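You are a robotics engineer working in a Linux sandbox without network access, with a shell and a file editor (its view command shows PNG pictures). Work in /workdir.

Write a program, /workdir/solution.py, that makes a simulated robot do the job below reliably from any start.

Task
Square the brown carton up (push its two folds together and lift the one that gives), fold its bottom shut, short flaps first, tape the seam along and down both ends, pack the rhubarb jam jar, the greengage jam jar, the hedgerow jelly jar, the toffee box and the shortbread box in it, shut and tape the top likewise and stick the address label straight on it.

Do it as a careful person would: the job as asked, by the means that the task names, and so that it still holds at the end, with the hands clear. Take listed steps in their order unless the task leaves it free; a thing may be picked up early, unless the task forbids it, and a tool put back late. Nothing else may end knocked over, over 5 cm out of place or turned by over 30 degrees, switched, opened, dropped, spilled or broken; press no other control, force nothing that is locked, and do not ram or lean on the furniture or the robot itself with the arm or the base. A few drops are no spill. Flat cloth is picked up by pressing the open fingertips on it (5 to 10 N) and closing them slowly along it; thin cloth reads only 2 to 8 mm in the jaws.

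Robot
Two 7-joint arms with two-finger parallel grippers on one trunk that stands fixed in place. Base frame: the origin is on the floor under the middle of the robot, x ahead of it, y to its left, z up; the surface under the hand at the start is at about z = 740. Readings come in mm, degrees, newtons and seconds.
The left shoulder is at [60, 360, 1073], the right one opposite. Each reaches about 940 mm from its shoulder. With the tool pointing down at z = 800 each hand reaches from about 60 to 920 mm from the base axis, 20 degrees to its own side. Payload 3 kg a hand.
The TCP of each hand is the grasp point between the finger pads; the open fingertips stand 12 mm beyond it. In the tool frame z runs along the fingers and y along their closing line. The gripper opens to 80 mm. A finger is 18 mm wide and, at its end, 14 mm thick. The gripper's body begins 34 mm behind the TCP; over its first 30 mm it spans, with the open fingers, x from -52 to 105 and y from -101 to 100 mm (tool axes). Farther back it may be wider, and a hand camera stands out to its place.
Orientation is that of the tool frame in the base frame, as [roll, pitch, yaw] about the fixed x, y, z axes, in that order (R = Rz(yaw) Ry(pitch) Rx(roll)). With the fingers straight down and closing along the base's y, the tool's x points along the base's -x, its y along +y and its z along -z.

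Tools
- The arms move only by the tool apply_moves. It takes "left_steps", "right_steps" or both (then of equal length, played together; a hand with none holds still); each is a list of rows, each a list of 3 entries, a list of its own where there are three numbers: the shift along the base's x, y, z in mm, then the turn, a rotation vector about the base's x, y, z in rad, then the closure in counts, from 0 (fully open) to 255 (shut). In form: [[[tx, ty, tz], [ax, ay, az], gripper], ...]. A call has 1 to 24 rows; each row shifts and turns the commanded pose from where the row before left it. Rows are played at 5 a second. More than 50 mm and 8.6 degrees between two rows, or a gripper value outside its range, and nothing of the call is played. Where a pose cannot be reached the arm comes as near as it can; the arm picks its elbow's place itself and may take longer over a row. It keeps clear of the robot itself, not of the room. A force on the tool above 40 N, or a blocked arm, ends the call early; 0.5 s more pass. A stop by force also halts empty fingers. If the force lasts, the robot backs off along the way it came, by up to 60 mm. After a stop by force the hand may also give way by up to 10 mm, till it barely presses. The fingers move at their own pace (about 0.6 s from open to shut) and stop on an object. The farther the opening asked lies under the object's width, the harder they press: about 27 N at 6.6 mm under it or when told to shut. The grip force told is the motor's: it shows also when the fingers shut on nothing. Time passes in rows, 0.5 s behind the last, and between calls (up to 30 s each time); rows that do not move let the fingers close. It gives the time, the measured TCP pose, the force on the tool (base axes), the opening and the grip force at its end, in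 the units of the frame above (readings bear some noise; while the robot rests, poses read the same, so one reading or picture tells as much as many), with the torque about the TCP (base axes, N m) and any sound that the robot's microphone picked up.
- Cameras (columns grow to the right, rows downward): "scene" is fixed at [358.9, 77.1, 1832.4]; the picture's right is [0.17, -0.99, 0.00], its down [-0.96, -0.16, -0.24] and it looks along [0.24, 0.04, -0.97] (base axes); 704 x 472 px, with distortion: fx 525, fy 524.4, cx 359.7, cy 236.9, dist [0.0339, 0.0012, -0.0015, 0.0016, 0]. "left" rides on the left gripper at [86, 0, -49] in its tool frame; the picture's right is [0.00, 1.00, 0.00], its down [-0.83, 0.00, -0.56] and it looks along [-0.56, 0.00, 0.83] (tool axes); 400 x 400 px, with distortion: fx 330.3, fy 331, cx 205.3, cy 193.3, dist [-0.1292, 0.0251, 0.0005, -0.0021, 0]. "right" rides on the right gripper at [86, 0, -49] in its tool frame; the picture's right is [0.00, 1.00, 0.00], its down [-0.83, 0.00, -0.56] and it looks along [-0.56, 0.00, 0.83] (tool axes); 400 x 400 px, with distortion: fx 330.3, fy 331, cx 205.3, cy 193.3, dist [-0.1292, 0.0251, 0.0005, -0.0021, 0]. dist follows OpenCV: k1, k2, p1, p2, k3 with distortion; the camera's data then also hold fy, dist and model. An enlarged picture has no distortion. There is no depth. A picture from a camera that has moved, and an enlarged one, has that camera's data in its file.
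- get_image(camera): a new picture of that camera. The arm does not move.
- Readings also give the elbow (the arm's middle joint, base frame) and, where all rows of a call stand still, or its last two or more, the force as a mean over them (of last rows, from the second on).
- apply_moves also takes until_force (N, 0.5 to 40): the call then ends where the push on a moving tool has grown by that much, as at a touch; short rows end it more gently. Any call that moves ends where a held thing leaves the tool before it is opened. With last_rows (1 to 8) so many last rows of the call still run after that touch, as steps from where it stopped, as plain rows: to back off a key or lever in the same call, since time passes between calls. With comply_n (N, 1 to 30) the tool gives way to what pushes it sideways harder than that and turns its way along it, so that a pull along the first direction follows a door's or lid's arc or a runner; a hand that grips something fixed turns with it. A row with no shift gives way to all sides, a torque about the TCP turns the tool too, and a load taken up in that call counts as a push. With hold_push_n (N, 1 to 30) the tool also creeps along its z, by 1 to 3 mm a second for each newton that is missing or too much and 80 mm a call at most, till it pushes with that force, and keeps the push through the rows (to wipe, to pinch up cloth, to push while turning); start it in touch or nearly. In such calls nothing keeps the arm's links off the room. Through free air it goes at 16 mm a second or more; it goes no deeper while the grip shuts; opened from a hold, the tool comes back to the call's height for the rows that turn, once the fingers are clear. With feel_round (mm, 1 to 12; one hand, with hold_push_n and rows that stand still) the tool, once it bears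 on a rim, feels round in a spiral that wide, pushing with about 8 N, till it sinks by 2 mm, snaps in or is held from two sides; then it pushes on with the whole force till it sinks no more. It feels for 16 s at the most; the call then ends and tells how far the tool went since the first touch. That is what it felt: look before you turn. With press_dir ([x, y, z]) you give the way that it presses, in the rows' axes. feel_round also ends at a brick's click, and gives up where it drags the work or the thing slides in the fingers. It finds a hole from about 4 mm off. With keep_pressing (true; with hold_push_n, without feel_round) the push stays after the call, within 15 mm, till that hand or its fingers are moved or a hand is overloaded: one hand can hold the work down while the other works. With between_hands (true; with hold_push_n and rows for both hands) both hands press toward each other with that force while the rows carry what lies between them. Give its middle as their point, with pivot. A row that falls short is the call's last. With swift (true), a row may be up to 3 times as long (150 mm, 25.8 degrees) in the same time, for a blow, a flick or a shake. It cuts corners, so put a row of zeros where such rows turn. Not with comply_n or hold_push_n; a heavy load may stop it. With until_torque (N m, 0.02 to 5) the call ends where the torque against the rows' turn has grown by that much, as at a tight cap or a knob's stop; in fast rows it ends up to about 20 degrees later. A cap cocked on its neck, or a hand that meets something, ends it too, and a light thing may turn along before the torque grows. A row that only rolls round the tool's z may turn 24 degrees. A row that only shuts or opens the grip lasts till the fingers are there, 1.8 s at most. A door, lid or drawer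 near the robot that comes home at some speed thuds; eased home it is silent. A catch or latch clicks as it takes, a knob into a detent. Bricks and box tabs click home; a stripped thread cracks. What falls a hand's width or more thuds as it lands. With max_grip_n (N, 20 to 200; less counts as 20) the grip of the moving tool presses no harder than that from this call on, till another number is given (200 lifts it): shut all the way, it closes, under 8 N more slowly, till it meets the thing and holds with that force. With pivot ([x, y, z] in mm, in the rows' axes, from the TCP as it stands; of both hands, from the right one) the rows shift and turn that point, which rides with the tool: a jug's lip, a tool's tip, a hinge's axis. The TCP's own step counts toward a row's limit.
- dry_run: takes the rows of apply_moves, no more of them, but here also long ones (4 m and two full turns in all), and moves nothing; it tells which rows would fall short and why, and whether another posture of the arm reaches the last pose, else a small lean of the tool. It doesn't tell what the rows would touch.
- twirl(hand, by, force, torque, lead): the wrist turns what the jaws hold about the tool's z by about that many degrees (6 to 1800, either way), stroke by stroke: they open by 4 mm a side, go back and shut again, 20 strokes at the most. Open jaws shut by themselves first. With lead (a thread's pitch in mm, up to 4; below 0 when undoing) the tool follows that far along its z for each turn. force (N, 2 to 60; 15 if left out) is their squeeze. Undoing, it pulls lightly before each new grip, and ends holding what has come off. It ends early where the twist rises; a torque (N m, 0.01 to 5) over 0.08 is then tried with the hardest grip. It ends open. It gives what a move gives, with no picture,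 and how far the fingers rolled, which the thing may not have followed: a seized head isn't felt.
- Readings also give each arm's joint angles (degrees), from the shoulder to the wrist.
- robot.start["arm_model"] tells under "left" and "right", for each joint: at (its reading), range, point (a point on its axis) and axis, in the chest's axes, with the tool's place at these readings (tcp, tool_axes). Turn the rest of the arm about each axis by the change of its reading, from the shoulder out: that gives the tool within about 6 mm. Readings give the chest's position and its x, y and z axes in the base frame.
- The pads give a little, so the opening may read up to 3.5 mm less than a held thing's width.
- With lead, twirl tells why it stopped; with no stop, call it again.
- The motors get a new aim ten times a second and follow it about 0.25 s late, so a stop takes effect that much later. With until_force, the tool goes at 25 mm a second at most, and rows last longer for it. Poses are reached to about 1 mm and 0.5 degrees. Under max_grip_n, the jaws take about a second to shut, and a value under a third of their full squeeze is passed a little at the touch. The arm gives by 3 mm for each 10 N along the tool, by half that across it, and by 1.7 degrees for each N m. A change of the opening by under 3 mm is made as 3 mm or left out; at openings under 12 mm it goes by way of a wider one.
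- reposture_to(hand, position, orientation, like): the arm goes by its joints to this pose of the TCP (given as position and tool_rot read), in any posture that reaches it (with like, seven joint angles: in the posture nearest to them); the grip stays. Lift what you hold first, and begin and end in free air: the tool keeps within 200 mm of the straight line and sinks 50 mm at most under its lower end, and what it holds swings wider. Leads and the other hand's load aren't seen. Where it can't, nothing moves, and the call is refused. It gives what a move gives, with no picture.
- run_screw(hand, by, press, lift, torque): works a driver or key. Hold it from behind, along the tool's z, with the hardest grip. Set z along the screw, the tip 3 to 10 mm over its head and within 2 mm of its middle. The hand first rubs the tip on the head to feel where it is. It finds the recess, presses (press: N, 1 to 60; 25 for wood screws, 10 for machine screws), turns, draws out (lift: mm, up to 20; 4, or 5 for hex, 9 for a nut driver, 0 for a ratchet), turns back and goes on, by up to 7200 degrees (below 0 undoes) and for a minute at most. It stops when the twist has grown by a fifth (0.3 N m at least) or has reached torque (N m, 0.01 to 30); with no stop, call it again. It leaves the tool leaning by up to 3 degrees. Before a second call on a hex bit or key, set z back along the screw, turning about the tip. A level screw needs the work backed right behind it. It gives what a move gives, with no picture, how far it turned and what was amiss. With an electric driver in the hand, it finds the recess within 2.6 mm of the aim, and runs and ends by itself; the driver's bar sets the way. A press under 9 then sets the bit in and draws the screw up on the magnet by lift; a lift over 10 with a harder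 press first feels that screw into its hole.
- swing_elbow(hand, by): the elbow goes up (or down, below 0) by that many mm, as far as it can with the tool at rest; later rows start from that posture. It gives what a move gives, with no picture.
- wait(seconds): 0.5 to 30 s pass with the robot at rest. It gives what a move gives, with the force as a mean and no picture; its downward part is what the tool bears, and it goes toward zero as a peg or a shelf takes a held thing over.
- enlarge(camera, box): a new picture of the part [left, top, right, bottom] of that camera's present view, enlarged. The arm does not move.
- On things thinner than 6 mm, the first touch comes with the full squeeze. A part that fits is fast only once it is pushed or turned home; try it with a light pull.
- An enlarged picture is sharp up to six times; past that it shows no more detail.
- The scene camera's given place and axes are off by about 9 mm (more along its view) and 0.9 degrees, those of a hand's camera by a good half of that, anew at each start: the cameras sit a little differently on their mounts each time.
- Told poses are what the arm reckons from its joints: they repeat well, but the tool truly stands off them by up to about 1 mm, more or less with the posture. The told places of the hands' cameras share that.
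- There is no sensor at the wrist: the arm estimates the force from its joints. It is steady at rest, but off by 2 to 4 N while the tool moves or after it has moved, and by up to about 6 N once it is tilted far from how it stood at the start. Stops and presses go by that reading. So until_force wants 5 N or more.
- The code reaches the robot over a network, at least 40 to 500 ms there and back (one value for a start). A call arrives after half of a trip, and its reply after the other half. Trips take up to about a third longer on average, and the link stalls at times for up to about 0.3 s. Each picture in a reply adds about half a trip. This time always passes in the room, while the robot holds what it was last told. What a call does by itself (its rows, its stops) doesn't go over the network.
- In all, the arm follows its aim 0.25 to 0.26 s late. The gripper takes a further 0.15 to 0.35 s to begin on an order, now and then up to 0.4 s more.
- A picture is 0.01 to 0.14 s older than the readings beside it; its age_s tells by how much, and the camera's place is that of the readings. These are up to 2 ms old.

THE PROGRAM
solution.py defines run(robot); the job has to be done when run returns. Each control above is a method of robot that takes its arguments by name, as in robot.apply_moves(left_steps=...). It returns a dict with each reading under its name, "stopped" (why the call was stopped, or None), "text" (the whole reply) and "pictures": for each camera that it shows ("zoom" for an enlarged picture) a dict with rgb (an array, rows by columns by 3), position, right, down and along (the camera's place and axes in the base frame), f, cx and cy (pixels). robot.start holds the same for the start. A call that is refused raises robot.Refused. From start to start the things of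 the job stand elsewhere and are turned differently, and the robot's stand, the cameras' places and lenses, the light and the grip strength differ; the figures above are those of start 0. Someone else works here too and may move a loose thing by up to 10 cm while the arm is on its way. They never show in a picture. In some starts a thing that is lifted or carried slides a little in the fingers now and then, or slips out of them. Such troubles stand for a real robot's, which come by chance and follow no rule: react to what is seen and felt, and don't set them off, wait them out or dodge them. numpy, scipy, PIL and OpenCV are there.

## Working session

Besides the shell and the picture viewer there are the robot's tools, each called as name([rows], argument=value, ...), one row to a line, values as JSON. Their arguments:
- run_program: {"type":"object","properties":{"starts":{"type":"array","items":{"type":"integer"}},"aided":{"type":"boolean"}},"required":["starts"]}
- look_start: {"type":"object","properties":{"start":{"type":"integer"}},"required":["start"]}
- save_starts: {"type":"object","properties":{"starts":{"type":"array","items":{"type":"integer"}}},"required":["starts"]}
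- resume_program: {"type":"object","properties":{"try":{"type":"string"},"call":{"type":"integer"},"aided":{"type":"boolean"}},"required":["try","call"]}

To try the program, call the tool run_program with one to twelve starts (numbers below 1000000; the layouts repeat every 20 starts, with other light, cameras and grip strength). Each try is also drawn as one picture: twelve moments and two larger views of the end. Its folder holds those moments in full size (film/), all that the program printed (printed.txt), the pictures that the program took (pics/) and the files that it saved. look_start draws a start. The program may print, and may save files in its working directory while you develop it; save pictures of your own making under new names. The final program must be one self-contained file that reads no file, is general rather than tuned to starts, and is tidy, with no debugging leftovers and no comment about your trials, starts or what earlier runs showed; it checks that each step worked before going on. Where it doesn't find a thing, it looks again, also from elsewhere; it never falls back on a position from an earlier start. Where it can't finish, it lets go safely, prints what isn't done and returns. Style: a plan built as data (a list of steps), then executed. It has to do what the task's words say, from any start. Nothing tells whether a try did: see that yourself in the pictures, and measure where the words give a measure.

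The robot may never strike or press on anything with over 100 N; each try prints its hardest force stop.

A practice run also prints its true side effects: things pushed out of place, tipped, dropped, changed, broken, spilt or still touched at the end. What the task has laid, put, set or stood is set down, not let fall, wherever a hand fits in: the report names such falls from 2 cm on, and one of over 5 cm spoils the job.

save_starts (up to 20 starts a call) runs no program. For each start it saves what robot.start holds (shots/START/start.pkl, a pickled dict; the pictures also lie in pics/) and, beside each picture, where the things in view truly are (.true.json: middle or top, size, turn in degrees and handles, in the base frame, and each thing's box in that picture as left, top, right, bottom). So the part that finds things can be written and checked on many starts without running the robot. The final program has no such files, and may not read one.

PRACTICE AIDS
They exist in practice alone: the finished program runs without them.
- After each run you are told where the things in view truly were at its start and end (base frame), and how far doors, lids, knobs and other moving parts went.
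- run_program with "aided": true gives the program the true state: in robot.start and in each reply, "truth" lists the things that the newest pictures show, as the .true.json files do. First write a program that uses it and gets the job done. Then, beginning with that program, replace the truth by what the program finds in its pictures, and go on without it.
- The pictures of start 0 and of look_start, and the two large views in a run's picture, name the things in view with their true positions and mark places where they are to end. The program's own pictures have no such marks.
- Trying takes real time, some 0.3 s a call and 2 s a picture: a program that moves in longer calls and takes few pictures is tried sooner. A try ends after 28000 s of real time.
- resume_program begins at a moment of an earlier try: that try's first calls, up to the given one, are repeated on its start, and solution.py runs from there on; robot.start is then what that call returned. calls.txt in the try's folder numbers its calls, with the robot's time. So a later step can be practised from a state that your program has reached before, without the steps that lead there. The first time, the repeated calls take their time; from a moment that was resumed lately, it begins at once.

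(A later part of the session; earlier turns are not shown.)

```bash
cd /workdir; cat src/80_plan.py; for s in 101 102 103 106; do echo == $s; cat runs/088_start$s/printed.txt; done; cat runs/088_start101/calls.txt | cut -c1-260
```

```text
# ------------------------------------------------------------------ the plan

def clear_hands(job, attempt=0):
    """Lift both hands away from the work."""
    job.arms.travel(330, **{hand: aside(hand) for hand in HANDS})


# tries: how often a step may fail; back: how many steps before it the work is then taken up again.
Step = namedtuple("Step", "name action tries arguments back", defaults=(3, (), 0))
PLAN = [Step("survey the table", survey),
        Step("calibrate the cameras", calibrate),
        Step("find the things", find_things),
        Step("tell the goods apart", name_goods),
        Step("clear the work spot", make_room, 10),
        Step("slide the carton to the work spot", slide_carton),
        Step("square the carton up", square_up, 6),
        Step("stand it bottom up", stand_bottom_up),
        Step("fold the short bottom flaps", fold_short_bottom_flaps),
        Step("swing the seam into line", swing_carton),
        Step("fold the long bottom flaps", fold_long_bottom_flaps),
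        Step("tape the bottom", tape_seam, 6, [BOTTOM_UP]),
        Step("put the tape gun back", put_gun_back, 6, [BOTTOM_UP]),
        Step("check the bottom tape", check_tape, 3, [BOTTOM_UP], 2),
        Step("turn the carton upright", turn_upright),
        Step("spread the top flaps", spread_flaps),
        *(step for good in GOODS for step in (Step(f"pack the {good.name}", pack, 8, [good]),
                                              Step(f"check the {good.name}", check_packed, 3, [good]))),
        Step("fold the short top flaps", fold_short_top_flaps),
        Step("fold the long top flaps", fold_long_top_flaps),
        Step("tape the top", tape_seam, 6, [UPRIGHT]),
        Step("put the tape gun back", put_gun_back, 6, [UPRIGHT]),
        Step("check the top tape", check_tape, 3, [UPRIGHT], 2),
        Step("peel the label off", peel_label),
        Step("lay the label on", lay_label),
        Step("press the label down", press_label),
        Step("check the label", check_label, 2),
        Step("clear the hands", clear_hands)]


def draw_in(job):
    """Bring a hand whose arm is stretched nearer to its shoulder, so that it can move freely again."""
    for hand in HANDS:
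        if job.arms.reading[hand + "_joint angles"][3] < 45:
            pose = job.arms.aim[hand]
            job.arms.drive(hand, [moved(pose, 80 * unit(shoulder(hand) - pose.p))], step=15)


def free_hand(job, trouble):
    """After trouble, put a held thing down where it belongs, or note where it has fallen."""
    arms, (hand, pose, place) = job.arms, job.held
    if isinstance(trouble, Slipped) or arms.measured(hand).opening < 10:
        place[:2] += (arms.aim[hand].p - pose.p)[:2]
        job.held = None
    elif hand == "right":
        withdraw_gun(job)
    arms.drive(hand, [raised(arms.aim[hand], 330)], step=30)
    try:
        arms.reposture(hand, raised(pose, 330))
    except Trouble:
        arms.drive(hand, [opened(raised(pose, 330), SHUT)], step=30, sweep=6)
    if job.held and hand == "right":
        lay_gun(job)
    elif job.held:
        arms.drive(hand, [opened(moved(pose, 40 * Z), SHUT)], step=30)
        arms.set_down(hand, moved(pose, Z))
        job.held = None
    arms.grip(hand, pose.opening)
    arms.drive(hand, [raised(arms.aim[hand], 200)], step=20)


def perform(job, step, attempt):
    """Try a step once; returns whether it worked."""
    try:
        step.action(job, attempt, *step.arguments)
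        return True
    except (Trouble, ValueError, cv2.error) as trouble:
        print(f"{step.name}: {trouble}")
        for _ in range(3):
            with contextlib.suppress(Trouble):
                draw_in(job)
                if job.held:
                    free_hand(job, trouble)
        return False


def give_up(job, steps):
    """Set down what is still held, lift the hands away and tell which steps are left."""
    if job.held:
        hand, here = job.held.hand, job.arms.aim[job.held.hand]
        with contextlib.suppress(Trouble):
            job.arms.set_down(hand, moved(here, (job.held.pose.p - here.p) * Z))
            job.arms.grip(hand, job.held.pose.opening)
    for hand in HANDS:
        with contextlib.suppress(Trouble):
            job.arms.travel(330, **{hand: aside(hand)})
    print("Not done: " + "; ".join(step.name for step in steps))


def run(robot):
    job, index, failures = Job(robot), 0, [0] * len(PLAN)
    while index < len(PLAN):
        step = PLAN[index]
        if perform(job, step, failures[index]):
            index += 1
            continue
        failures[index] += 1
        if failures[index] == step.tries or job.held:
            return give_up(job, PLAN[index:])
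        index -= step.back
    print("The carton is packed, taped and labelled.")
== 101
calibrate the cameras: a hand fell short of its aim
calibrate the cameras: a hand fell short of its aim
calibrate the cameras: a hand fell short of its aim
Not done: calibrate the cameras; find the things; tell the goods apart; clear the work spot; slide the carton to the work spot; square the carton up; stand it bottom up; fold the short bottom flaps; swing the seam into line; fold the long bottom flaps; tape the bottom; put the tape gun back; check the bottom tape; turn the carton upright; spread the top flaps; pack the rhubarb jam jar; check the rhubarb jam jar; pack the greengage jam jar; check the greengage jam jar; pack the hedgerow jelly jar; check the hedgerow jelly jar; pack the toffee box; check the toffee box; pack the shortbread box; check the shortbread box; fold the short top flaps; fold the long top flaps; tape the top; put the tape gun back; check the top tape; peel the label off; lay the label on; press the label down; check the label; clear the hands
== 102
tape the bottom: the blade does not cut the tape
tape the bottom: the blade does not cut the tape
tape the bottom: the blade does not cut the tape
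tape the bottom: the blade does not cut the tape
tape the bottom: the blade does not cut the tape
tape the bottom: the blade does not cut the tape
Not done: tape the bottom; put the tape gun back; check the bottom tape; turn the carton upright; spread the top flaps; pack the rhubarb jam jar; check the rhubarb jam jar; pack the greengage jam jar; check the greengage jam jar; pack the hedgerow jelly jar; check the hedgerow jelly jar; pack the toffee box; check the toffee box; pack the shortbread box; check the shortbread box; fold the short top flaps; fold the long top flaps; tape the top; put the tape gun back; check the top tape; peel the label off; lay the label on; press the label down; check the label; clear the hands
== 103
clear the work spot: the greengage jam jar is not between the fingers
tape the bottom: the blade does not cut the tape
tape the bottom: the blade does not cut the tape
The carton is packed, taped and labelled.
== 106
clear the work spot: stopped in row 4 (left hand): the held thing left the tool
clear the work spot: stopped in row 4 (left hand): the held thing left the tool
tape the bottom: the tape does not take on the far end
tape the bottom: the tape does not take on the far end
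tape the bottom: the gun has turned in the fingers
tape the bottom: stopped in row 12 (right hand): the held thing left the tool
tape the bottom: the tape gun is not to be found
tape the bottom: the tape gun is not to be found
Not done: tape the bottom; put the tape gun back; check the bottom tape; turn the carton upright; spread the top flaps; pack the rhubarb jam jar; check the rhubarb jam jar; pack the greengage jam jar; check the greengage jam jar; pack the hedgerow jelly jar; check the hedgerow jelly jar; pack the toffee box; check the toffee box; pack the shortbread box; check the shortbread box; fold the short top flaps; fold the long top flaps; tape the top; put the tape gun back; check the top tape; peel the label off; lay the label on; press the label down; check the label; clear the hands
1 3.5 s apply_moves
2 3.6 s get_image
3 3.7 s get_image
4 5.6 s apply_moves
5 5.7 s get_image
6 5.8 s get_image
7 8.7 s reposture_to
8 10.5 s reposture_to
9 13.6 s apply_moves
10 13.7 s get_image
11 17.5 s apply_moves
12 17.6 s get_image
13 23.0 s apply_moves
14 24.0 s apply_moves
15 24.1 s get_image
16 27.5 s apply_moves
17 31.7 s apply_moves
18 31.8 s get_image
19 35.6 s apply_moves
20 35.7 s get_image
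21 38.6 s apply_moves
22 40.5 s apply_moves
23 41.4 s reposture_to
24 43.9 s reposture_to
25 47.0 s apply_moves
26 47.1 s get_image
27 50.9 s apply_moves
28 51.0 s get_image
29 56.5 s apply_moves
30 57.4 s apply_moves
31 57.5 s get_image
32 61.1 s apply_moves
33 65.0 s apply_moves
34 65.1 s get_image
35 69.0 s apply_moves
36 69.0 s get_image
37 71.5 s apply_moves
38 73.4 s apply_moves
39 74.4 s reposture_to
40 77.0 s reposture_to
41 80.1 s apply_moves
42 80.2 s get_image
43 84.0 s apply_moves
44 84.1 s get_image
45 89.5 s apply_moves
46 90.5 s apply_moves
47 90.6 s get_image
48 94.0 s apply_moves
49 98.0 s apply_moves
50 98.0 s get_image
51 101.9 s apply_moves
52 102.0 s get_image
53 104.5 s apply_moves
54 106.4 s apply_moves
55 109.0 s apply_moves
56 112.3 s apply_moves
```

```bash
cd /workdir; ls runs/088_start102 runs/088_start102/film; ls runs/088_start102/pics | tr '\n' ' '; echo; grep -c . runs/088_start102/calls.txt; awk 'NR>=150' runs/088_start102/calls.txt | tr '\n' ';' | sed 's/apply_moves/am/g' | cut -c1-6000; cat src/9_dev.py
```

```text
runs/088_start102:
calls.txt
film
film.png
pics
printed.txt
solution.py

runs/088_start102/film:
00_0s.png
01_42s.png
02_92s.png
03_130s.png
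04_185s.png
05_353s.png
06_514s.png
07_801s.png
08_937s.png
09_1100s.png
10_1360s.png
11_1519s.png
000_left.json 000_left.png 000_right.json 000_right.png 000_scene.json 000_scene.png 002_left.json 002_left.png 003_right.json 003_right.png 006_left.json 006_left.png 007_right.json 007_right.png 012_left.json 012_left.png 015_left.json 015_left.png 019_left.json 019_left.png 023_right.json 023_right.png 026_right.json 026_right.png 030_right.json 030_right.png 036_left.json 036_left.png 039_left.json 039_left.png 041_left.json 041_left.png 044_left.json 044_left.png 046_left.json 046_left.png 049_left.json 049_left.png 060_left.json 060_left.png 063_left.json 063_left.png 075_left.json 075_left.png 077_left.json 077_left.png 088_left.json 088_left.png 090_left.json 090_left.png 093_left.json 093_left.png 103_left.json 103_left.png 108_left.json 108_left.png 112_right.json 112_right.png 120_left.json 120_left.png 123_right.json 123_right.png 146_left.json 146_left.png 150_right.json 150_right.png 164_left.json 164_left.png 168_right.json 168_right.png 178_left.json 178_left.png 181_right.json 181_right.png 192_left.json 192_left.png 196_right.json 196_right.png 209_right.json 209_right.png 212_right.json 212_right.png 215_right.json 215_right.png 229_right.json 229_right.png 275_left.json 275_left.png 278_right.json 278_right.png 285_right.json 285_right.png 288_right.json 288_right.png 290_right.json 290_right.png 292_right.json 292_right.png 295_right.json 295_right.png 303_right.json 303_right.png 349_left.json 349_left.png 352_right.json 352_right.png 360_right.json 360_right.png 363_right.json 363_right.png 365_right.json 365_right.png 367_right.json 367_right.png 369_right.json 369_right.png 384_right.json 384_right.png 428_left.json 428_left.png 431_right.json 431_right.png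 439_right.json 439_right.png 442_right.json 442_right.png 444_right.json 444_right.png 446_right.json 446_right.png 448_right.json 448_right.png 456_right.json 456_right.png 502_left.json 502_left.png 506_right.json 506_right.png 513_right.json 513_right.png 516_right.json 516_right.png 518_right.json 518_right.png 520_right.json 520_right.png 522_right.json 522_right.png 530_right.json 530_right.png 575_left.json 575_left.png 578_right.json 578_right.png 585_right.json 585_right.png 588_right.json 588_right.png 591_right.json 591_right.png 593_right.json 593_right.png 595_right.json 595_right.png 609_right.json 609_right.png 
590
150 374.5 s am;151 380.1 s am;152 381.2 s am;153 382.7 s am;154 384.3 s am;155 387.2 s reposture_to;156 388.9 s am;157 389.2 s get_image;158 392.0 s reposture_to;159 393.8 s am;160 394.2 s get_image;161 397.3 s am;162 404.2 s am;163 435.1 s wait;164 437.6 s am;165 439.0 s am;166 443.1 s am;167 446.8 s am;168 448.2 s am;169 449.3 s am;170 450.9 s reposture_to;171 452.0 s am;172 452.3 s get_image;173 454.7 s reposture_to;174 455.7 s am;175 456.1 s get_image;176 461.6 s am;177 461.9 s get_image;178 463.6 s am;179 465.6 s am;180 467.3 s am;181 468.8 s am;182 470.0 s am;183 473.5 s am;184 474.9 s am;185 477.6 s am;186 479.8 s am;187 481.3 s am;188 486.9 s am;189 492.2 s am;190 492.5 s get_image;191 494.4 s am;192 495.9 s am;193 497.3 s am;194 498.8 s am;195 502.2 s am;196 504.3 s am;197 509.6 s am;198 511.0 s am;199 512.5 s am;200 514.0 s am;201 518.2 s am;202 523.9 s am;203 525.7 s am;204 527.8 s am;205 533.5 s am;206 535.5 s am;207 540.0 s am;208 545.2 s am;209 550.1 s am;210 552.4 s am;211 553.8 s am;212 555.3 s am;213 556.7 s am;214 558.2 s am;215 559.7 s am;216 562.7 s am;217 567.0 s am;218 569.0 s am;219 571.1 s am;220 572.8 s am;221 578.4 s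 am;222 583.1 s am;223 584.1 s am;224 587.5 s reposture_to;225 600.4 s am;226 603.8 s am;227 604.9 s am;228 605.9 s am;229 607.4 s am;230 609.9 s reposture_to;231 611.0 s am;232 611.3 s get_image;233 613.7 s reposture_to;234 614.8 s am;235 615.1 s get_image;236 619.0 s am;237 624.7 s am;238 625.8 s am;239 626.8 s am;240 628.5 s reposture_to;241 629.6 s am;242 630.0 s get_image;243 632.3 s reposture_to;244 633.4 s am;245 633.7 s get_image;246 639.1 s am;247 639.5 s get_image;248 641.8 s am;249 642.1 s get_image;250 648.0 s am;251 648.4 s get_image;252 650.0 s am;253 652.7 s am;254 654.2 s am;255 655.6 s am;256 657.1 s am;257 662.8 s am;258 668.0 s am;259 668.4 s get_image;260 670.2 s am;261 671.7 s am;262 673.2 s am;263 674.8 s am;264 678.2 s am;265 680.3 s am;266 685.6 s am;267 687.1 s am;268 688.5 s am;269 690.0 s am;270 694.3 s am;271 700.0 s am;272 701.9 s am;273 704.0 s am;274 709.6 s am;275 711.7 s am;276 716.1 s am;277 721.4 s am;278 726.3 s am;279 728.5 s am;280 730.0 s am;281 731.5 s am;282 732.9 s am;283 734.4 s am;284 735.9 s am;285 737.3 s am;286 740.4 s am;287 744.7 s am;288 746.7 s am;289 748.8 s am;290 750.5 s am;291 756.1 s am;292 760.8 s am;293 761.8 s am;294 765.1 s reposture_to;295 778.0 s am;296 781.6 s am;297 782.7 s am;298 783.8 s am;299 785.2 s am;300 786.7 s reposture_to;301 787.8 s am;302 788.1 s get_image;303 790.4 s reposture_to;304 791.4 s am;305 791.8 s get_image;306 795.8 s am;307 801.5 s am;308 802.5 s am;309 803.6 s am;310 805.9 s reposture_to;311 807.0 s am;312 807.4 s get_image;313 810.5 s reposture_to;314 811.6 s am;315 811.9 s get_image;316 817.2 s am;317 817.5 s get_image;318 819.8 s am;319 820.1 s get_image;320 825.6 s am;321 826.0 s get_image;322 827.8 s am;323 829.8 s am;324 832.0 s am;325 833.4 s am;326 834.5 s am;327 837.9 s am;328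 839.4 s am;329 842.1 s am;330 844.3 s am;331 845.7 s am;332 847.2 s am;333 852.9 s am;334 858.1 s am;335 858.5 s get_image;336 860.3 s am;337 861.8 s am;338 863.2 s am;339 866.9 s am;340 869.0 s am;341 874.3 s am;342 875.7 s am;343 877.2 s am;344 878.6 s am;345 882.9 s am;346 888.5 s am;347 890.4 s am;348 892.5 s am;349 898.1 s am;350 900.4 s am;351 904.9 s am;352 910.1 s am;353 915.0 s am;354 917.2 s am;355 918.7 s am;356 920.1 s am;357 921.6 s am;358 923.1 s am;359 924.5 s am;360 926.0 s am;361 928.9 s am;362 933.3 s am;363 935.4 s am;364 937.5 s am;365 939.1 s am;366 944.8 s am;367 949.4 s am;368 950.5 s am;369 953.8 s reposture_to;370 966.7 s am;371 970.4 s am;372 971.4 s am;373 972.5 s am;374 973.9 s am;375 975.4 s reposture_to;376 976.5 s am;377 976.8 s get_image;378 979.1 s reposture_to;379 980.2 s am;380 980.5 s get_image;381 984.4 s am;382 990.1 s am;383 991.1 s am;384 992.2 s am;385 993.8 s reposture_to;386 994.8 s am;387 995.2 s get_image;388 997.5 s reposture_to;389 998.6 s am;390 999.0 s get_image;391 1004.3 s am;392 1004.7 s get_image;393 1006.9 s am;394 1007.3 s get_image;395 1012.8 s am;396 1013.2 s get_image;397 1014.8 s am;398 1017.5 s am;399 1019.5 s am;400 1021.0 s am;401 1022.4 s am;402 1028.1 s am;403 1033.3 s am;404 1033.7 s get_image;405 1035.5 s am;406 1037.0 s am;407 1038.5 s am;408 1039.9 s am;409 1043.4 s am;410 1045.4 s am;411 1050.9 s am;412 1052.4 s am;413 1053.8 s am;414 1055.3 s am;415 1059.5 s am;416 1065.2 s am;417 1067.1 s am;418 1069.1 s am;419 1074.8 s am;420 1076.8 s am;421 1081.3 s am;422 1086.6 s am;423 1091.5 s am;424 1093.7 s am;425 1095.2 s am;426 1096.6 s am;427 1098.1 s am;428 1099.6 s am;429 1101.0 s am;430 1102.5 s am;431 1104.0 s am;432 1107.0 s am;433 1111.3 s am;434 1113.3 s am;435 1115.4 s am;436 1117.1 s am;437 1122.7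 s am;438 1127.6 s am;439 1128.6 s am;440 1132.0 s reposture_to;441 1144.9 s am;442 1148.4 s am;443 1149.5 s am;444 1150.5 s am;445 1152.0 s am;446 1153.5 s reposture_to;447 1154.5 s am;448 1154.9 s get_image;449 1157.3 s reposture_to;450 1158.4 s am;451 1158.8 s get_image;452 1162.6 s am;453 1168.3 s am;454 1169.3 s am;455 1170.4 s am;456 1172.0 s reposture_to;457 1173.0 s am;458 1173.4 s get_image;459 1175.8 s reposture_to;460 1176.8 s am;461 1177.2 s get_image;462 1182.5 s am;463 1182.8 s get_image;464 1185.1 s am;465 1185.5 s get_image;466 1190.7 s am;467 1191.1 s get_image;468 1192.8 s am;469 1195.5 s am;470 1197.4 s am;471 1198.9 s am;472 1200.3 s am;473 1206.0 s am;474 1211.3 s am;475 1211.6 s get_image;476 1213.5 s am;477 1214.9 s am;478 1216.4 s am;479 1217.9 s am;480 1221.5 s am;481 1223.6 s am;482 1229.0 s am;483 1230.5 s am;484 1232.0 s am;485 1233.4 s am;486 1237.7 s am;487 1243.3 s am;488 1245.2 s am;489 1247.3 s am;490 1253.3 s am;491 1255.4 s am;492 1259.8 s am;493 1265.1 s am;494 1269.9 s am;495 1272.2 s am;496 1273.7 s am;497 1275.1 s am;498 1276.6 s am;499 1278.0 s am;500 1279.5 s am;501 1281.0 s am;502 1284.0 s am;503 1288.4 s am;504 1290.4 s am;505 1292.5 s am;506 1294.2 s am;507 1299.8 s am;508 1
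import pickle, os, sys, traceback, copy, time
np.set_printoptions(precision=1, suppress=True, linewidth=200)
OPT = dict(a.split('=') for a in DEV_ARGS if '=' in a)
LOG = open('log.txt', 'w', buffering=1)
def log(*a): LOG.write(" ".join(map(str, a)) + "\n")
def f0(v): return ','.join(f'{x:.0f}' for x in v)
class Spy:
    def __init__(s, robot, n):
        s._r = robot; s.n = n; s.start = robot.start; s.Refused = robot.Refused; s.T = {}; s.seen = {}; s.note(robot.start); s.step = ''
    def note(s, r):
        s.now = {t['name'].replace('brown carton ', ''): t for t in r.get('truth') or []}
        for k, t in s.now.items():
            if 'centre' in t and 'now' not in t and k != 'brown carton' and k in s.T and min(r.get(h + '_grasp_force', 0) * -1 for h in HANDS) > -8 and np.linalg.norm(np.subtract(t['centre'], s.T[k]['centre'])) > 6: log('   moved', k, f0(s.T[k]['centre']), '->', f0(t['centre']), 't%.0f' % t['tilt'], 'seen', s.seen[k])
        s.T.update(s.now)
        for k in s.now: s.seen[k] = s.n
    def state(s):
        ab = {'back': 'B', 'front': 'F', 'left': 'L', 'right': 'R', 'bottom': 'b', 'top': 't', 'flap': '', 'wall': 'w'}
        c = s.now.get('brown carton')
        return (f"({f0(c['centre'])} y{c['yaw']:.1f} t{c['tilt']:.0f}) " if c else '') + ' '.join(f"{''.join(ab.get(w, w) for w in n.split())}{v['now']:.0f}" for n, v in sorted(s.now.items()) if 'now' in v and abs(v['now']) > 2)
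    def __getattr__(s, name):
        def call(**kw):
            s.n += 1
            try: r = getattr(s._r, name)(**kw)
            except s._r.Refused as e:
                log(s.n, name, 'REFUSED', e); raise
            s.note(r)
            if 'left_position' in r and name != 'get_image':
                fr = [f for f in traceback.extract_stack()[:-1] if f.name not in ('call', 'play', 'move', 'drive', 'both', 'grip', 'travel', 'reposture', 'wait', 'roll')][-1]
                o = f'{s.n} {fr.name}:{fr.lineno} {name[:4]}'
                for h in HANDS:
                    if h + '_steps' in kw or kw.get('hand') == h:
                        o += f" |{h[0]} {f0(r[h + '_position'] - TABLE)} F{f0(r[h + '_ft_force'])} w{r[h + '_grip_width']:.0f}{('g%.0f' % r[h + '_grasp_force']) if r[h + '_grasp_force'] > 8 else ''} q{f0(r[h + '_joint angles'])}"
                        if r[h + '_grasp_force'] > 8:
                            R = Rotation.from_euler('xyz', r[h + '_tool_rot'], True).as_matrix()
                            for k, t in ((k, t) for k, t in s.now.items() if 'centre' in t):
                                d = (np.array(t['centre']) - r[h + '_position']) @ R
                                if 'now' not in t and k != 'brown carton' and np.linalg.norm(d) < 62: o += f" <{k[:4]} {f0(d)} t{t['tilt']:.0f}>"
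                log(o, s.state(), [l for l in r['text'].splitlines() if not l.startswith(('left_', 'right_', 'chest', 'truth', 'clock', 'pictures', 'stopped', 'left joints', 'right joints'))] or '', r['stopped'] or '')
            return r
        return call
_look = Arms.look
def look(self, hand):
    v = _look(self, hand); spy = self.robot; os.makedirs('views', exist_ok=True)
    pickle.dump((hand, self.reading['pictures'][hand], tuple(self.measured(hand)), self.gains[hand], dict(self.mount_error), dict(spy.T), dict(spy.seen), spy.step), open(f'views/{spy.n:03d}.pkl', 'wb'))
    return v
Arms.look = look
_fit = fit
def fit(views, shape, guess, *a, **k):
    v, q = _fit(views, shape, guess, *a, **k); log('   fit', shape.colour, np.array(guess), '->', v, (q * 100).round().astype(int)); return v, q
_droop = droop
def droop(v):
    a = _droop(v); log('   droop %.1f' % a); return a
_loc = locate_carton
def locate_carton(job, *shapes, hands=HANDS, proper=None, complaint='the carton is not as it should be'):
    extras = shapes[0].extras
    def spy():
        if not proper: return True
        def prof(f, e, a):
            if e == 'return' and f.f_code.co_name == 'proper': log('   flaps', extras, np.array(f.f_locals['changes']))
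        sys.setprofile(prof)
        try: return proper()
        finally: sys.setprofile(None)
    return _loc(job, *shapes, hands=hands, proper=spy, complaint=complaint)
_tc = tape_contrast
def tape_contrast(*a):
    c = _tc(*a); log('   tape', a[2:], (c * 100).round().astype(int)); return c
_perform, _Job, _run = perform, Job, run
def perform(job, step, attempt):
    spy = job.arms.robot; i = [s.name + str(s.arguments) for s in ALL].index(step.name + str(step.arguments))
    if i >= int(OPT.get('until', 99)): raise StopIteration
    state = {k: v for k, v in job.__dict__.items() if k not in ('arms', 'views')}
    state['anchor'] = job.anchor and tuple(job.anchor); state['held'] = job.held and (job.held[0], tuple(job.held[1]), job.held[2])
    if not os.path.exists(f'state{i}.pkl'): pickle.dump((spy.n, state, dict(aim={h: tuple(p) for h, p in job.arms.aim.items()}, gains=job.arms.gains, mount_error=job.arms.mount_error)), open(f'state{i}.pkl', 'wb'))
    spy.step = i; log(f'== {i} {step.name} @{spy.n} t={job.arms.reading["clock"]:.0f}', 'AGAIN' if attempt else '')
    ok = _perform(job, step, attempt)
    log('   est', job.carton, 'goods', {k[:4]: (v[:2] - spy.T[k]['centre'][:2]).round().tolist() for k, v in job.goods.items() if k in spy.T})
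    return ok
ALL = list(PLAN)
def Job(robot):
    first, n = 0, 0
    if 'from' in OPT:
        src, first = OPT['from'].split(':'); first = int(first)
        n, state, armstate = pickle.load(open(f'/workdir/runs/{src}/state{first}.pkl', 'rb')); first = int(OPT.get('at', first))
    job = _Job(Spy(robot, n))
    if 'from' in OPT:
        job.__dict__.update(state); job.packing = first > 15; aim = armstate.pop('aim'); job.arms.__dict__.update(armstate); job.arms.aim = {h: Pose(*p) for h, p in aim.items()}
        job.anchor = job.anchor and Pose(*job.anchor); job.held = job.held and Held(job.held[0], Pose(*job.held[1]), job.held[2])
    PLAN[:] = [s._replace(tries=min(s.tries, int(OPT.get('tries', 99)))) if s.tries <= 3 else s for s in ALL[first:]]
    return job
_print = print
def print(s): log('!!', s); _print(s[:110])
def run(robot):
    try: _run(robot)
    except StopIteration: _print('stopped')
    except Exception: _print(traceback.format_exc()[-600:])
```

```bash
cd /workdir; cat src/60_carton.py
```

```text
# ------------------------------------------------------------------ shaping and turning the carton

CREASE_TIME = 30                            # how long a fold is held so that it takes a set
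FOLD_FORCE = 32                             # how hard the flat carton's folds are pushed together
ARM_STIFFNESS = 2.4                         # sideways, in N per mm


def slide_carton(job, attempt):
    """Drag the flat carton under the fingertips of both hands to where both folds can be reached."""
    arms = job.arms

    def pad(side, press):
        return Pose(np.array([0, 125 * side, 23.2 - 1.2 * side - press]), down(-90 * side), OPEN)

    for _ in range(4):
        locate_carton(job, flat_carton())
        job.carton[2] = wrap(job.carton[2], 180)
        if near(job.carton, job.squaring_spot, 10, 3):
            return
        arms.travel(200, job.carton, **{hand: pad(SIDE[hand], -25) for hand in HANDS})
        arms.both(job.carton, pad, [4.5], step=7, rest=2)
        off_the_gun = job.carton + [0, np.clip(job.squaring_spot[1] - job.carton[1], 0, 25), 0]
        places = [off_the_gun + (job.squaring_spot - off_the_gun) * k for k in span(0, 1, 0.25)]
        arms.move((0, 0, 0), *([at(place, pad(SIDE[hand], 4.5)) for place in places] for hand in HANDS),
                  step=10, sweep=2)
        job.carton = job.squaring_spot.copy()
    raise Trouble("the flat carton does not slide to its spot")


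def fence(y, z, lean=0):
    """The left fingertips, spread along the fold, with their inner edge at y, z."""
    R = frame([0, -sin(lean), -cos(lean)], x=Y)
    return Pose([0, y, z] - R @ [-9, 0, 12], R, 55)


def hook(y, z, lean=11):
    """The right hand's outer fingertip at y, z; the inner one rides on top of the carton."""
    R = turn(X, lean) @ down()
    return Pose([0, y, z] - R @ [0, -40, 12], R, OPEN)


def on_folds(side, angle, squeeze):
    """The left hand at the lower left fold, or the right one at the upper right fold, as the walls rise."""
    squeeze -= CARD * sin(angle)
    lean = np.interp(angle, [25, 80], [0, 35])
    if side > 0:
        return fence(115 - squeeze, 1 + 18 * sin(lean), lean)
    return hook(-115 - 160 * cos(angle) + squeeze, 160 * sin(angle) - 1.9)


def break_open(job, wall):
    """Push the flat carton's two folds together and lift the right one as it gives; returns the walls' angle."""
    arms, angles = job.arms, (2, 3, 4, 6, 8, 10, 13, 16, 20, 25, 30, 36)

    def pinch():
        return (arms.force("left")[1] - arms.force("right")[1]) / 2

    def lifting(side, angle):
        return on_folds(side, angle, depth * np.interp(angle, [10, 16, 30], [1, 0.55, 0.22]))

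    arms.travel(200, wall, left=fence(127, 100), right=hook(-287, 100))
    arms.move(wall, [fence(123, 30), fence(123, 3.5)], [hook(-284, 30), hook(-284, 6.2)], step=10, until_force=15)
    arms.move(wall, [fence(123, 1), fence(106, 1)], [hook(-284, 3.7), hook(-266, 3.7)], step=5, rest=3)
    require(pinch() > 10, "the fingers have missed the folds")
    depth = 9 + (FOLD_FORCE - pinch()) / ARM_STIFFNESS
    for _ in range(6):
        arms.both(wall, lifting, (2, 2, *angles), step=10, rest=3)
        if pinch() < 13:
            return angles[-1]
        arms.both(wall, lifting, angles[::-1], step=10)
    raise Trouble("neither fold gives")


def raise_walls(job, wall, angle):
    """With both hands at the folds, bring the short walls up to square and leave the right hand pressing on top."""
    arms = job.arms
    arms.both(wall, lambda side, angle: on_folds(side, angle, 3), np.linspace(angle, 86, 8), step=10)
    clear = moved(on_folds(1, 86, 3), 10 * Z)
    arms.drive("left", [clear], wall, step=5)
    job.carton = np.array([wall[0], job.squaring_spot[1], wall[2]])
    arms.move(job.carton, [clear], [on_folds(-1, 86, 3)], step=8)
    arms.drive("right", [hook(-OUTER_L - 160 * cos(89), 146)], job.carton, step=4)
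    arms.drive("left", [fence(135, 30, 35), fence(175, 140, 35), fence(260, 260)], job.carton)


def overbend(job):
    """Drag the upper wall well past square, let the folds set there and bring it back."""
    def on_top(angle, gap):
        return hook(5 - OUTER_L - 160 * cos(angle), 7 + 160 * sin(angle) + gap, 0)

    arms = job.arms
    arms.drive("right", [on_top(angle, np.interp(angle, [100, 125], [-5, -2])) for angle in span(93, 129, 6)],
               job.carton, step=8, sweep=2)
    arms.wait(CREASE_TIME)
    arms.drive("right", [on_top(angle, -1) for angle in span(129, 80, 7)] + [on_top(80, 15)], job.carton, step=8)


def wall_angle(job):
    """Find the lying carton and tell how far its short walls stand up."""
    return locate_carton(job, *map(lying_tube, (82, 58, 34, 5)))[0]


def square_up(job, attempt):
    """Open the flat or half collapsed carton and set its folds square."""
    arms, angle = job.arms, 0
    if attempt:
        arms.move(**{hand: [moved(arms.aim[hand], 25 * SIDE[hand] * Y)] for hand in HANDS}, step=6)
        angle = wall_angle(job)
    if angle < 18:
        if attempt:
            job.carton = beside(job.carton, -80)
            slide_carton(job, 0)
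        wall = beside(job.carton, 80)
        angle = break_open(job, wall)
    else:
        wall = job.carton
        arms.travel(260, wall, **{hand: moved(on_folds(SIDE[hand], angle, -15), 60 * Z) for hand in HANDS})
        arms.both(wall, lambda side, squeeze: on_folds(side, angle, squeeze), [-15], step=8)
    raise_walls(job, wall, angle)
    overbend(job)
    angle = wall_angle(job)
    require(angle > 76, "the carton does not stay square")
    job.carton = beside(job.carton, -0.7 * HALF_W * cos(angle))


def turn_over(job, sweep, outside, squeeze, opening, offset, leans, reach):
    """Squeeze the carton between the fingertips of both hands, turn it about y and set it down.

    outside is half its size between the hands, offset the height of the touch over the turning
    axis, and reach its extent from that axis: ahead, below and above.
    """
    arms = job.arms

    def press(side, state):
        angle, half, lift = state
        rolled, lean = turn(Y, angle), np.interp(angle, [0, sweep], leans)
        height = reach[0] * abs(sin(angle)) + max(reach[1] * cos(angle), -reach[2] * cos(angle))
        closing = side * rolled @ X
        R = turn(closing, -lean) @ frame(-side * Y, y=closing)
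        touch = Z * (height + lift) + rolled @ [0, side * (half + 9 * abs(sin(lean))), offset]
        return Pose(touch - 12 * R[:, 2], R, opening)

    ready = {hand: Pose(np.array([0, SIDE[hand] * (outside + 80), 320.0]), down(-90 * SIDE[hand]), opening)
             for hand in HANDS}
    arms.travel(320, job.carton, **ready)
    wide, tight = outside + 16, outside - squeeze
    arms.both(job.carton, press, [(0, wide + 10, 130), (0, wide, 20)])
    arms.both(job.carton, press, [(0, wide, 0), (0, tight, 0)], step=5, rest=3)
    arms.both(job.carton, press, [(0, tight, 15)], step=5, rest=1)
    arms.both(job.carton, press, [(angle, tight, 15) for angle in span(15, sweep, 15)])
    arms.both(job.carton, press, [(sweep, tight, 0)], step=5, rest=2)
    arms.both(job.carton, press, [(sweep, outside + 4, 0), (sweep, outside + 6, 20)], step=8)
    arms.both(job.carton, press, [(sweep, wide, 60), (sweep, wide + 25, 170)])
    arms.move(job.carton, *([opened(ready[hand], OPEN)] for hand in HANDS))


def expect_flaps(job, hinge, angles, complaint, tolerance=20, hands=HANDS):
    """Find the standing carton and check that its flaps stand at about these angles."""
    shape = standing_carton(hinge, angles)

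    def match(flap, change):
        solids = shape.solids(*(angles + change * np.eye(4)[flap]))
        return card_coverage(job.views, [world(job.carton, solid) for solid in solids]) - 6 * abs(change)

    def proper():
        changes = [max(span(-120, 120, 5), key=lambda change: match(flap, change)) for flap in range(4)]
        return np.abs(np.minimum(np.add(angles, changes), 90) - angles).max() <= tolerance

    locate_carton(job, shape, hands=hands, proper=proper, complaint=complaint)


def stand_bottom_up(job, attempt):
    """Stand the open tube on its far end, so that the bottom flaps point up."""
    if attempt:
        locate_carton(job, lying_tube(85))
    turn_over(job, 90, OUTER_L, 4.5, 50, 35, (-10, 0), (TUBE, OUTER_W, OUTER_W))
    job.carton[2] += 90
    expect_flaps(job, BOTTOM_UP, (0, 0, 0, 0), "the carton does not stand open on its end")


def on_flap(out, half, hinge, angle, reach, face=1):
    """A point on a flap's outer (1) or inner (-1) face, and the normal of that face."""
    normal = face * (out * cos(angle) + Z * sin(angle))
    return out * half + Z * hinge + reach * (Z * cos(angle) - out * sin(angle)) + normal * CARD / 2, normal


def flap_pose(out, half, hinge, angle, reach, lean, face=1, shift=0):
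    """Both fingertips on a flap, spread along its hinge, the hand leaning outward."""
    point, normal = on_flap(out, half, hinge, angle, reach, face)
    along = np.cross(Z, out)
    R = turn(along, lean) @ frame(-Z, x=out)
    return Pose(point + along * shift + normal * 9 * abs(normal @ R[:, 0]) - 12 * R[:, 2], R, OPEN)


def fold_short_bottom_flaps(job, attempt):
    """Both hands bend the short flaps far in at once, so that the light carton stays put."""
    arms = job.arms

    def pushing(side, angle):
        R = turn(Y, 10 * side) @ down(-90)
        point = on_flap(side * X, HALF_L, BOTTOM_UP - SHORT_DROP, angle, 48)[0] - 30 * Y
        return Pose(point - R @ [0, -54 * side, 12], R, OPEN)

    arms.travel(330, job.carton, **{hand: moved(pushing(SIDE[hand], -15), 70 * Z) for hand in HANDS})
    arms.both(job.carton, pushing, [-15, *span(0, 130, 13)], step=10)
    arms.wait(CREASE_TIME)
    arms.both(job.carton, pushing, [110, 90, 70, 50], step=10)
    expect_flaps(job, BOTTOM_UP, (85, 85, 0, 0), "the short bottom flaps do not stay folded")


def swing_carton(job, attempt):
    """Take the carton by one long flap and slide it round till the seam runs away from the robot."""
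    arms = job.arms
    pinch = Pose(np.array([0, -HALF_W, BOTTOM_UP + 66]), down(-180), 40)
    arms.travel(360, left=at(job.carton, moved(pinch, 60 * Z)), right=aside("right"))
    arms.drive("left", [pinch], job.carton, until_force=10)
    require(arms.grip("left", SHUT) < 8, "the flap is not between the fingers")
    places = [job.carton + (job.taping_spot - job.carton) * k for k in span(0, 1, 1 / 8)]
    arms.drive("left", [at(place, opened(pinch, SHUT)) for place in places], step=15, sweep=4)
    arms.grip("left", 40)
    job.carton = job.taping_spot.copy()
    expect_flaps(job, BOTTOM_UP, (85, 85, 0, 0), "the flaps have sprung open")
    require(near(job.carton, job.taping_spot, 12, 5), "the carton is not on its spot")


def astride(height, x=-85, opening=50):
    """The left fingertips on both long flaps, one on either side of the seam, the camera toward the nearer end."""
    return Pose(np.array([x, 0, height + 12.0]), down(0 if x < 0 else -180), opening)


def hold_shut(job, hinge, step):
    """Press the left hand astride the seam, or press again where it already stands."""
    arms = job.arms
    job.anchor = job.anchor or at(job.carton, astride(hinge - 5.5))
    arms.drive("left", [job.anchor], step=step, rest=2)
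    require(arms.force("left")[2] > 5 and arms.measured("left").p[2] < hinge + 22, "the long flaps do not lie shut")


def fold_long_bottom_flaps(job, attempt):
    """Crease both long flaps down over the short ones and keep them shut with the left hand."""
    arms = job.arms

    def pushing(side, angle):
        return flap_pose(side * Y, HALF_W, BOTTOM_UP, angle, 58, 27)

    arms.travel(340, job.carton, **{hand: moved(pushing(SIDE[hand], -20), 70 * Z) for hand in HANDS})
    arms.both(job.carton, pushing, [-20, *span(0, 88, 15)], step=10)
    arms.wait(CREASE_TIME)
    arms.both(job.carton, pushing, [70, 50, 30], step=10)
    arms.move(job.carton, [moved(pushing(1, 30), [0, 30, 70])], [moved(pushing(-1, 30), [0, -60, 70])])
    arms.travel(BOTTOM_UP + 110, job.carton, left=astride(BOTTOM_UP + 65),
                right=Pose(np.array([0, -300, 330.0]), down(70), OPEN))
    hold_shut(job, BOTTOM_UP, 6)


def turn_upright(job, attempt):
    turn_over(job, 180, OUTER_W, 6.5, OPEN, -28, (-12, 12), (OUTER_L, TUBE, 53))
    expect_flaps(job, UPRIGHT, (0, 0, 0, 0), "the carton does not stand upright and open")


def spread_flaps(job, attempt):
    """Bend all four top flaps outward, two opposite ones at a time, to make room for the hand."""
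    arms = job.arms

    def long(side, angle):
        return flap_pose(side * Y, HALF_W, UPRIGHT, angle, 60, np.interp(-angle, [90, 141], [8, 15]), face=-1)

    def short(side, angle):
        return flap_pose(side * X, HALF_L, UPRIGHT - SHORT_DROP, angle, 60, 3 if side > 0 else 8, face=-1)

    arms.travel(260, job.carton, **{hand: moved(long(SIDE[hand], 12), 60 * Z) for hand in HANDS})
    arms.both(job.carton, long, [12, *span(0, -141, 14)], step=12)
    arms.wait(CREASE_TIME)
    arms.both(job.carton, long, [-120, -100, -80, -60], step=12)
    arms.travel(280, job.carton, left=Pose(np.array([135, 140, 280.0]), down(-135), OPEN),
                right=Pose(np.array([-115, -140, 280.0]), down(45), OPEN))
    arms.move(job.carton, *([moved(short(SIDE[hand], 15), 110 * Z), moved(short(SIDE[hand], 15), 30 * Z)]
                            for hand in HANDS))
    arms.both(job.carton, short, [*span(15, -60, 15), -40, -20, 0], step=12)
    arms.travel(280, job.carton, left=Pose(np.array([70, 200, 300.0]), down(-100), OPEN),
                right=Pose(np.array([-90, -200, 300.0]), down(45), OPEN))
    expect_flaps(job, UPRIGHT, SPREAD_FLAPS, "the top flaps do not stay spread", 15)
    arms.reposture("right", aside("right"))
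    job.packing = True


def fold_short_top_flaps(job, attempt):
    """The left hand hooks each short flap in; the weight of the goods keeps the carton in place."""
    arms = job.arms
    expect_flaps(job, UPRIGHT, SPREAD_FLAPS, "the top flaps are not as they were left", 25)
    for out in (X, -X):
        def hooking(angle):
            point = on_flap(out, HALF_L, UPRIGHT - SHORT_DROP, angle, np.interp(angle, [0, 60, 108], [68, 58, 42]))[0]
            return Pose(point - out * np.interp(angle, [85, 95], [40, 54]) + 12 * Z, down(-90), OPEN)

        arms.travel(240, job.carton, left=moved(hooking(-44), 50 * Z),
                    right=Pose(np.array([-60, -330, 300.0]), down(80), OPEN))
        arms.drive("left", [hooking(angle) for angle in (-44, *span(-30, 90, 15), 100, 110)], job.carton, step=12)
        arms.wait(CREASE_TIME)
        arms.drive("left", [hooking(angle) for angle in (90, 70, 50)], job.carton, step=20)
    expect_flaps(job, UPRIGHT, (65, 65, -84, -84), "the short top flaps do not stay folded")


def fold_long_top_flaps(job, attempt):
    """Fold the right flap over the held short ones, then the left flap, and keep both shut with the left hand."""
    arms, carton = job.arms, job.carton

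    def lifting(side, angle):
        lean = np.interp(angle, [-80, -20], [45, 30] if side > 0 else [40, 50])
        return flap_pose(side * Y, HALF_W, UPRIGHT, angle, np.interp(angle, [-60, 0], [68, 58]), lean, shift=-40 * side)

    def under(side):
        start = lifting(side, -99)
        return [moved(start, [0, 28 * side, 110]), moved(start, [0, 28 * side, 0]), start]

    def closing(angle):
        point = on_flap(Y, HALF_W, UPRIGHT, angle, np.interp(angle, [45, 90], [55, 42]))[0]
        return Pose(point + [-85, -40, 12], down(), OPEN)

    hold = Pose(np.array([0, 45, UPRIGHT + 7.5]), down(-90), OPEN)
    arms.travel(240, carton, left=moved(hold, 50 * Z), right=under(-1)[0])
    arms.move(carton, [hold], under(-1)[1:2], step=10, rest=2)
    arms.drive("right", [lifting(-1, angle) for angle in (-99, *span(-90, 60, 15))], carton, step=12)
    arms.move(carton, [moved(hold, [0, 20, 64]), *under(1)], [lifting(-1, angle) for angle in (60, 75, 94)], step=20)
    arms.drive("left", [lifting(1, angle) for angle in span(-90, 90, 15)], carton, step=12)
    arms.drive("left", [*(lifting(1, angle) for angle in (60, 30, 0)), moved(lifting(1, 0), [0, 60, 40]),
                        moved(closing(0), [0, 100, 45]), moved(closing(0), 45 * Z), closing(0)], carton, step=20)
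    arms.drive("left", [closing(angle) for angle in span(0, 90, 15)], carton, step=10, rest=2)
    arms.grip("left", 50)
    hold_shut(job, UPRIGHT, 3)
    arms.drive("right", [moved(lifting(-1, 90), [0, -30, 80]), Pose(np.array([-30, -300, 310.0]), down(90), OPEN)],
               carton)
```

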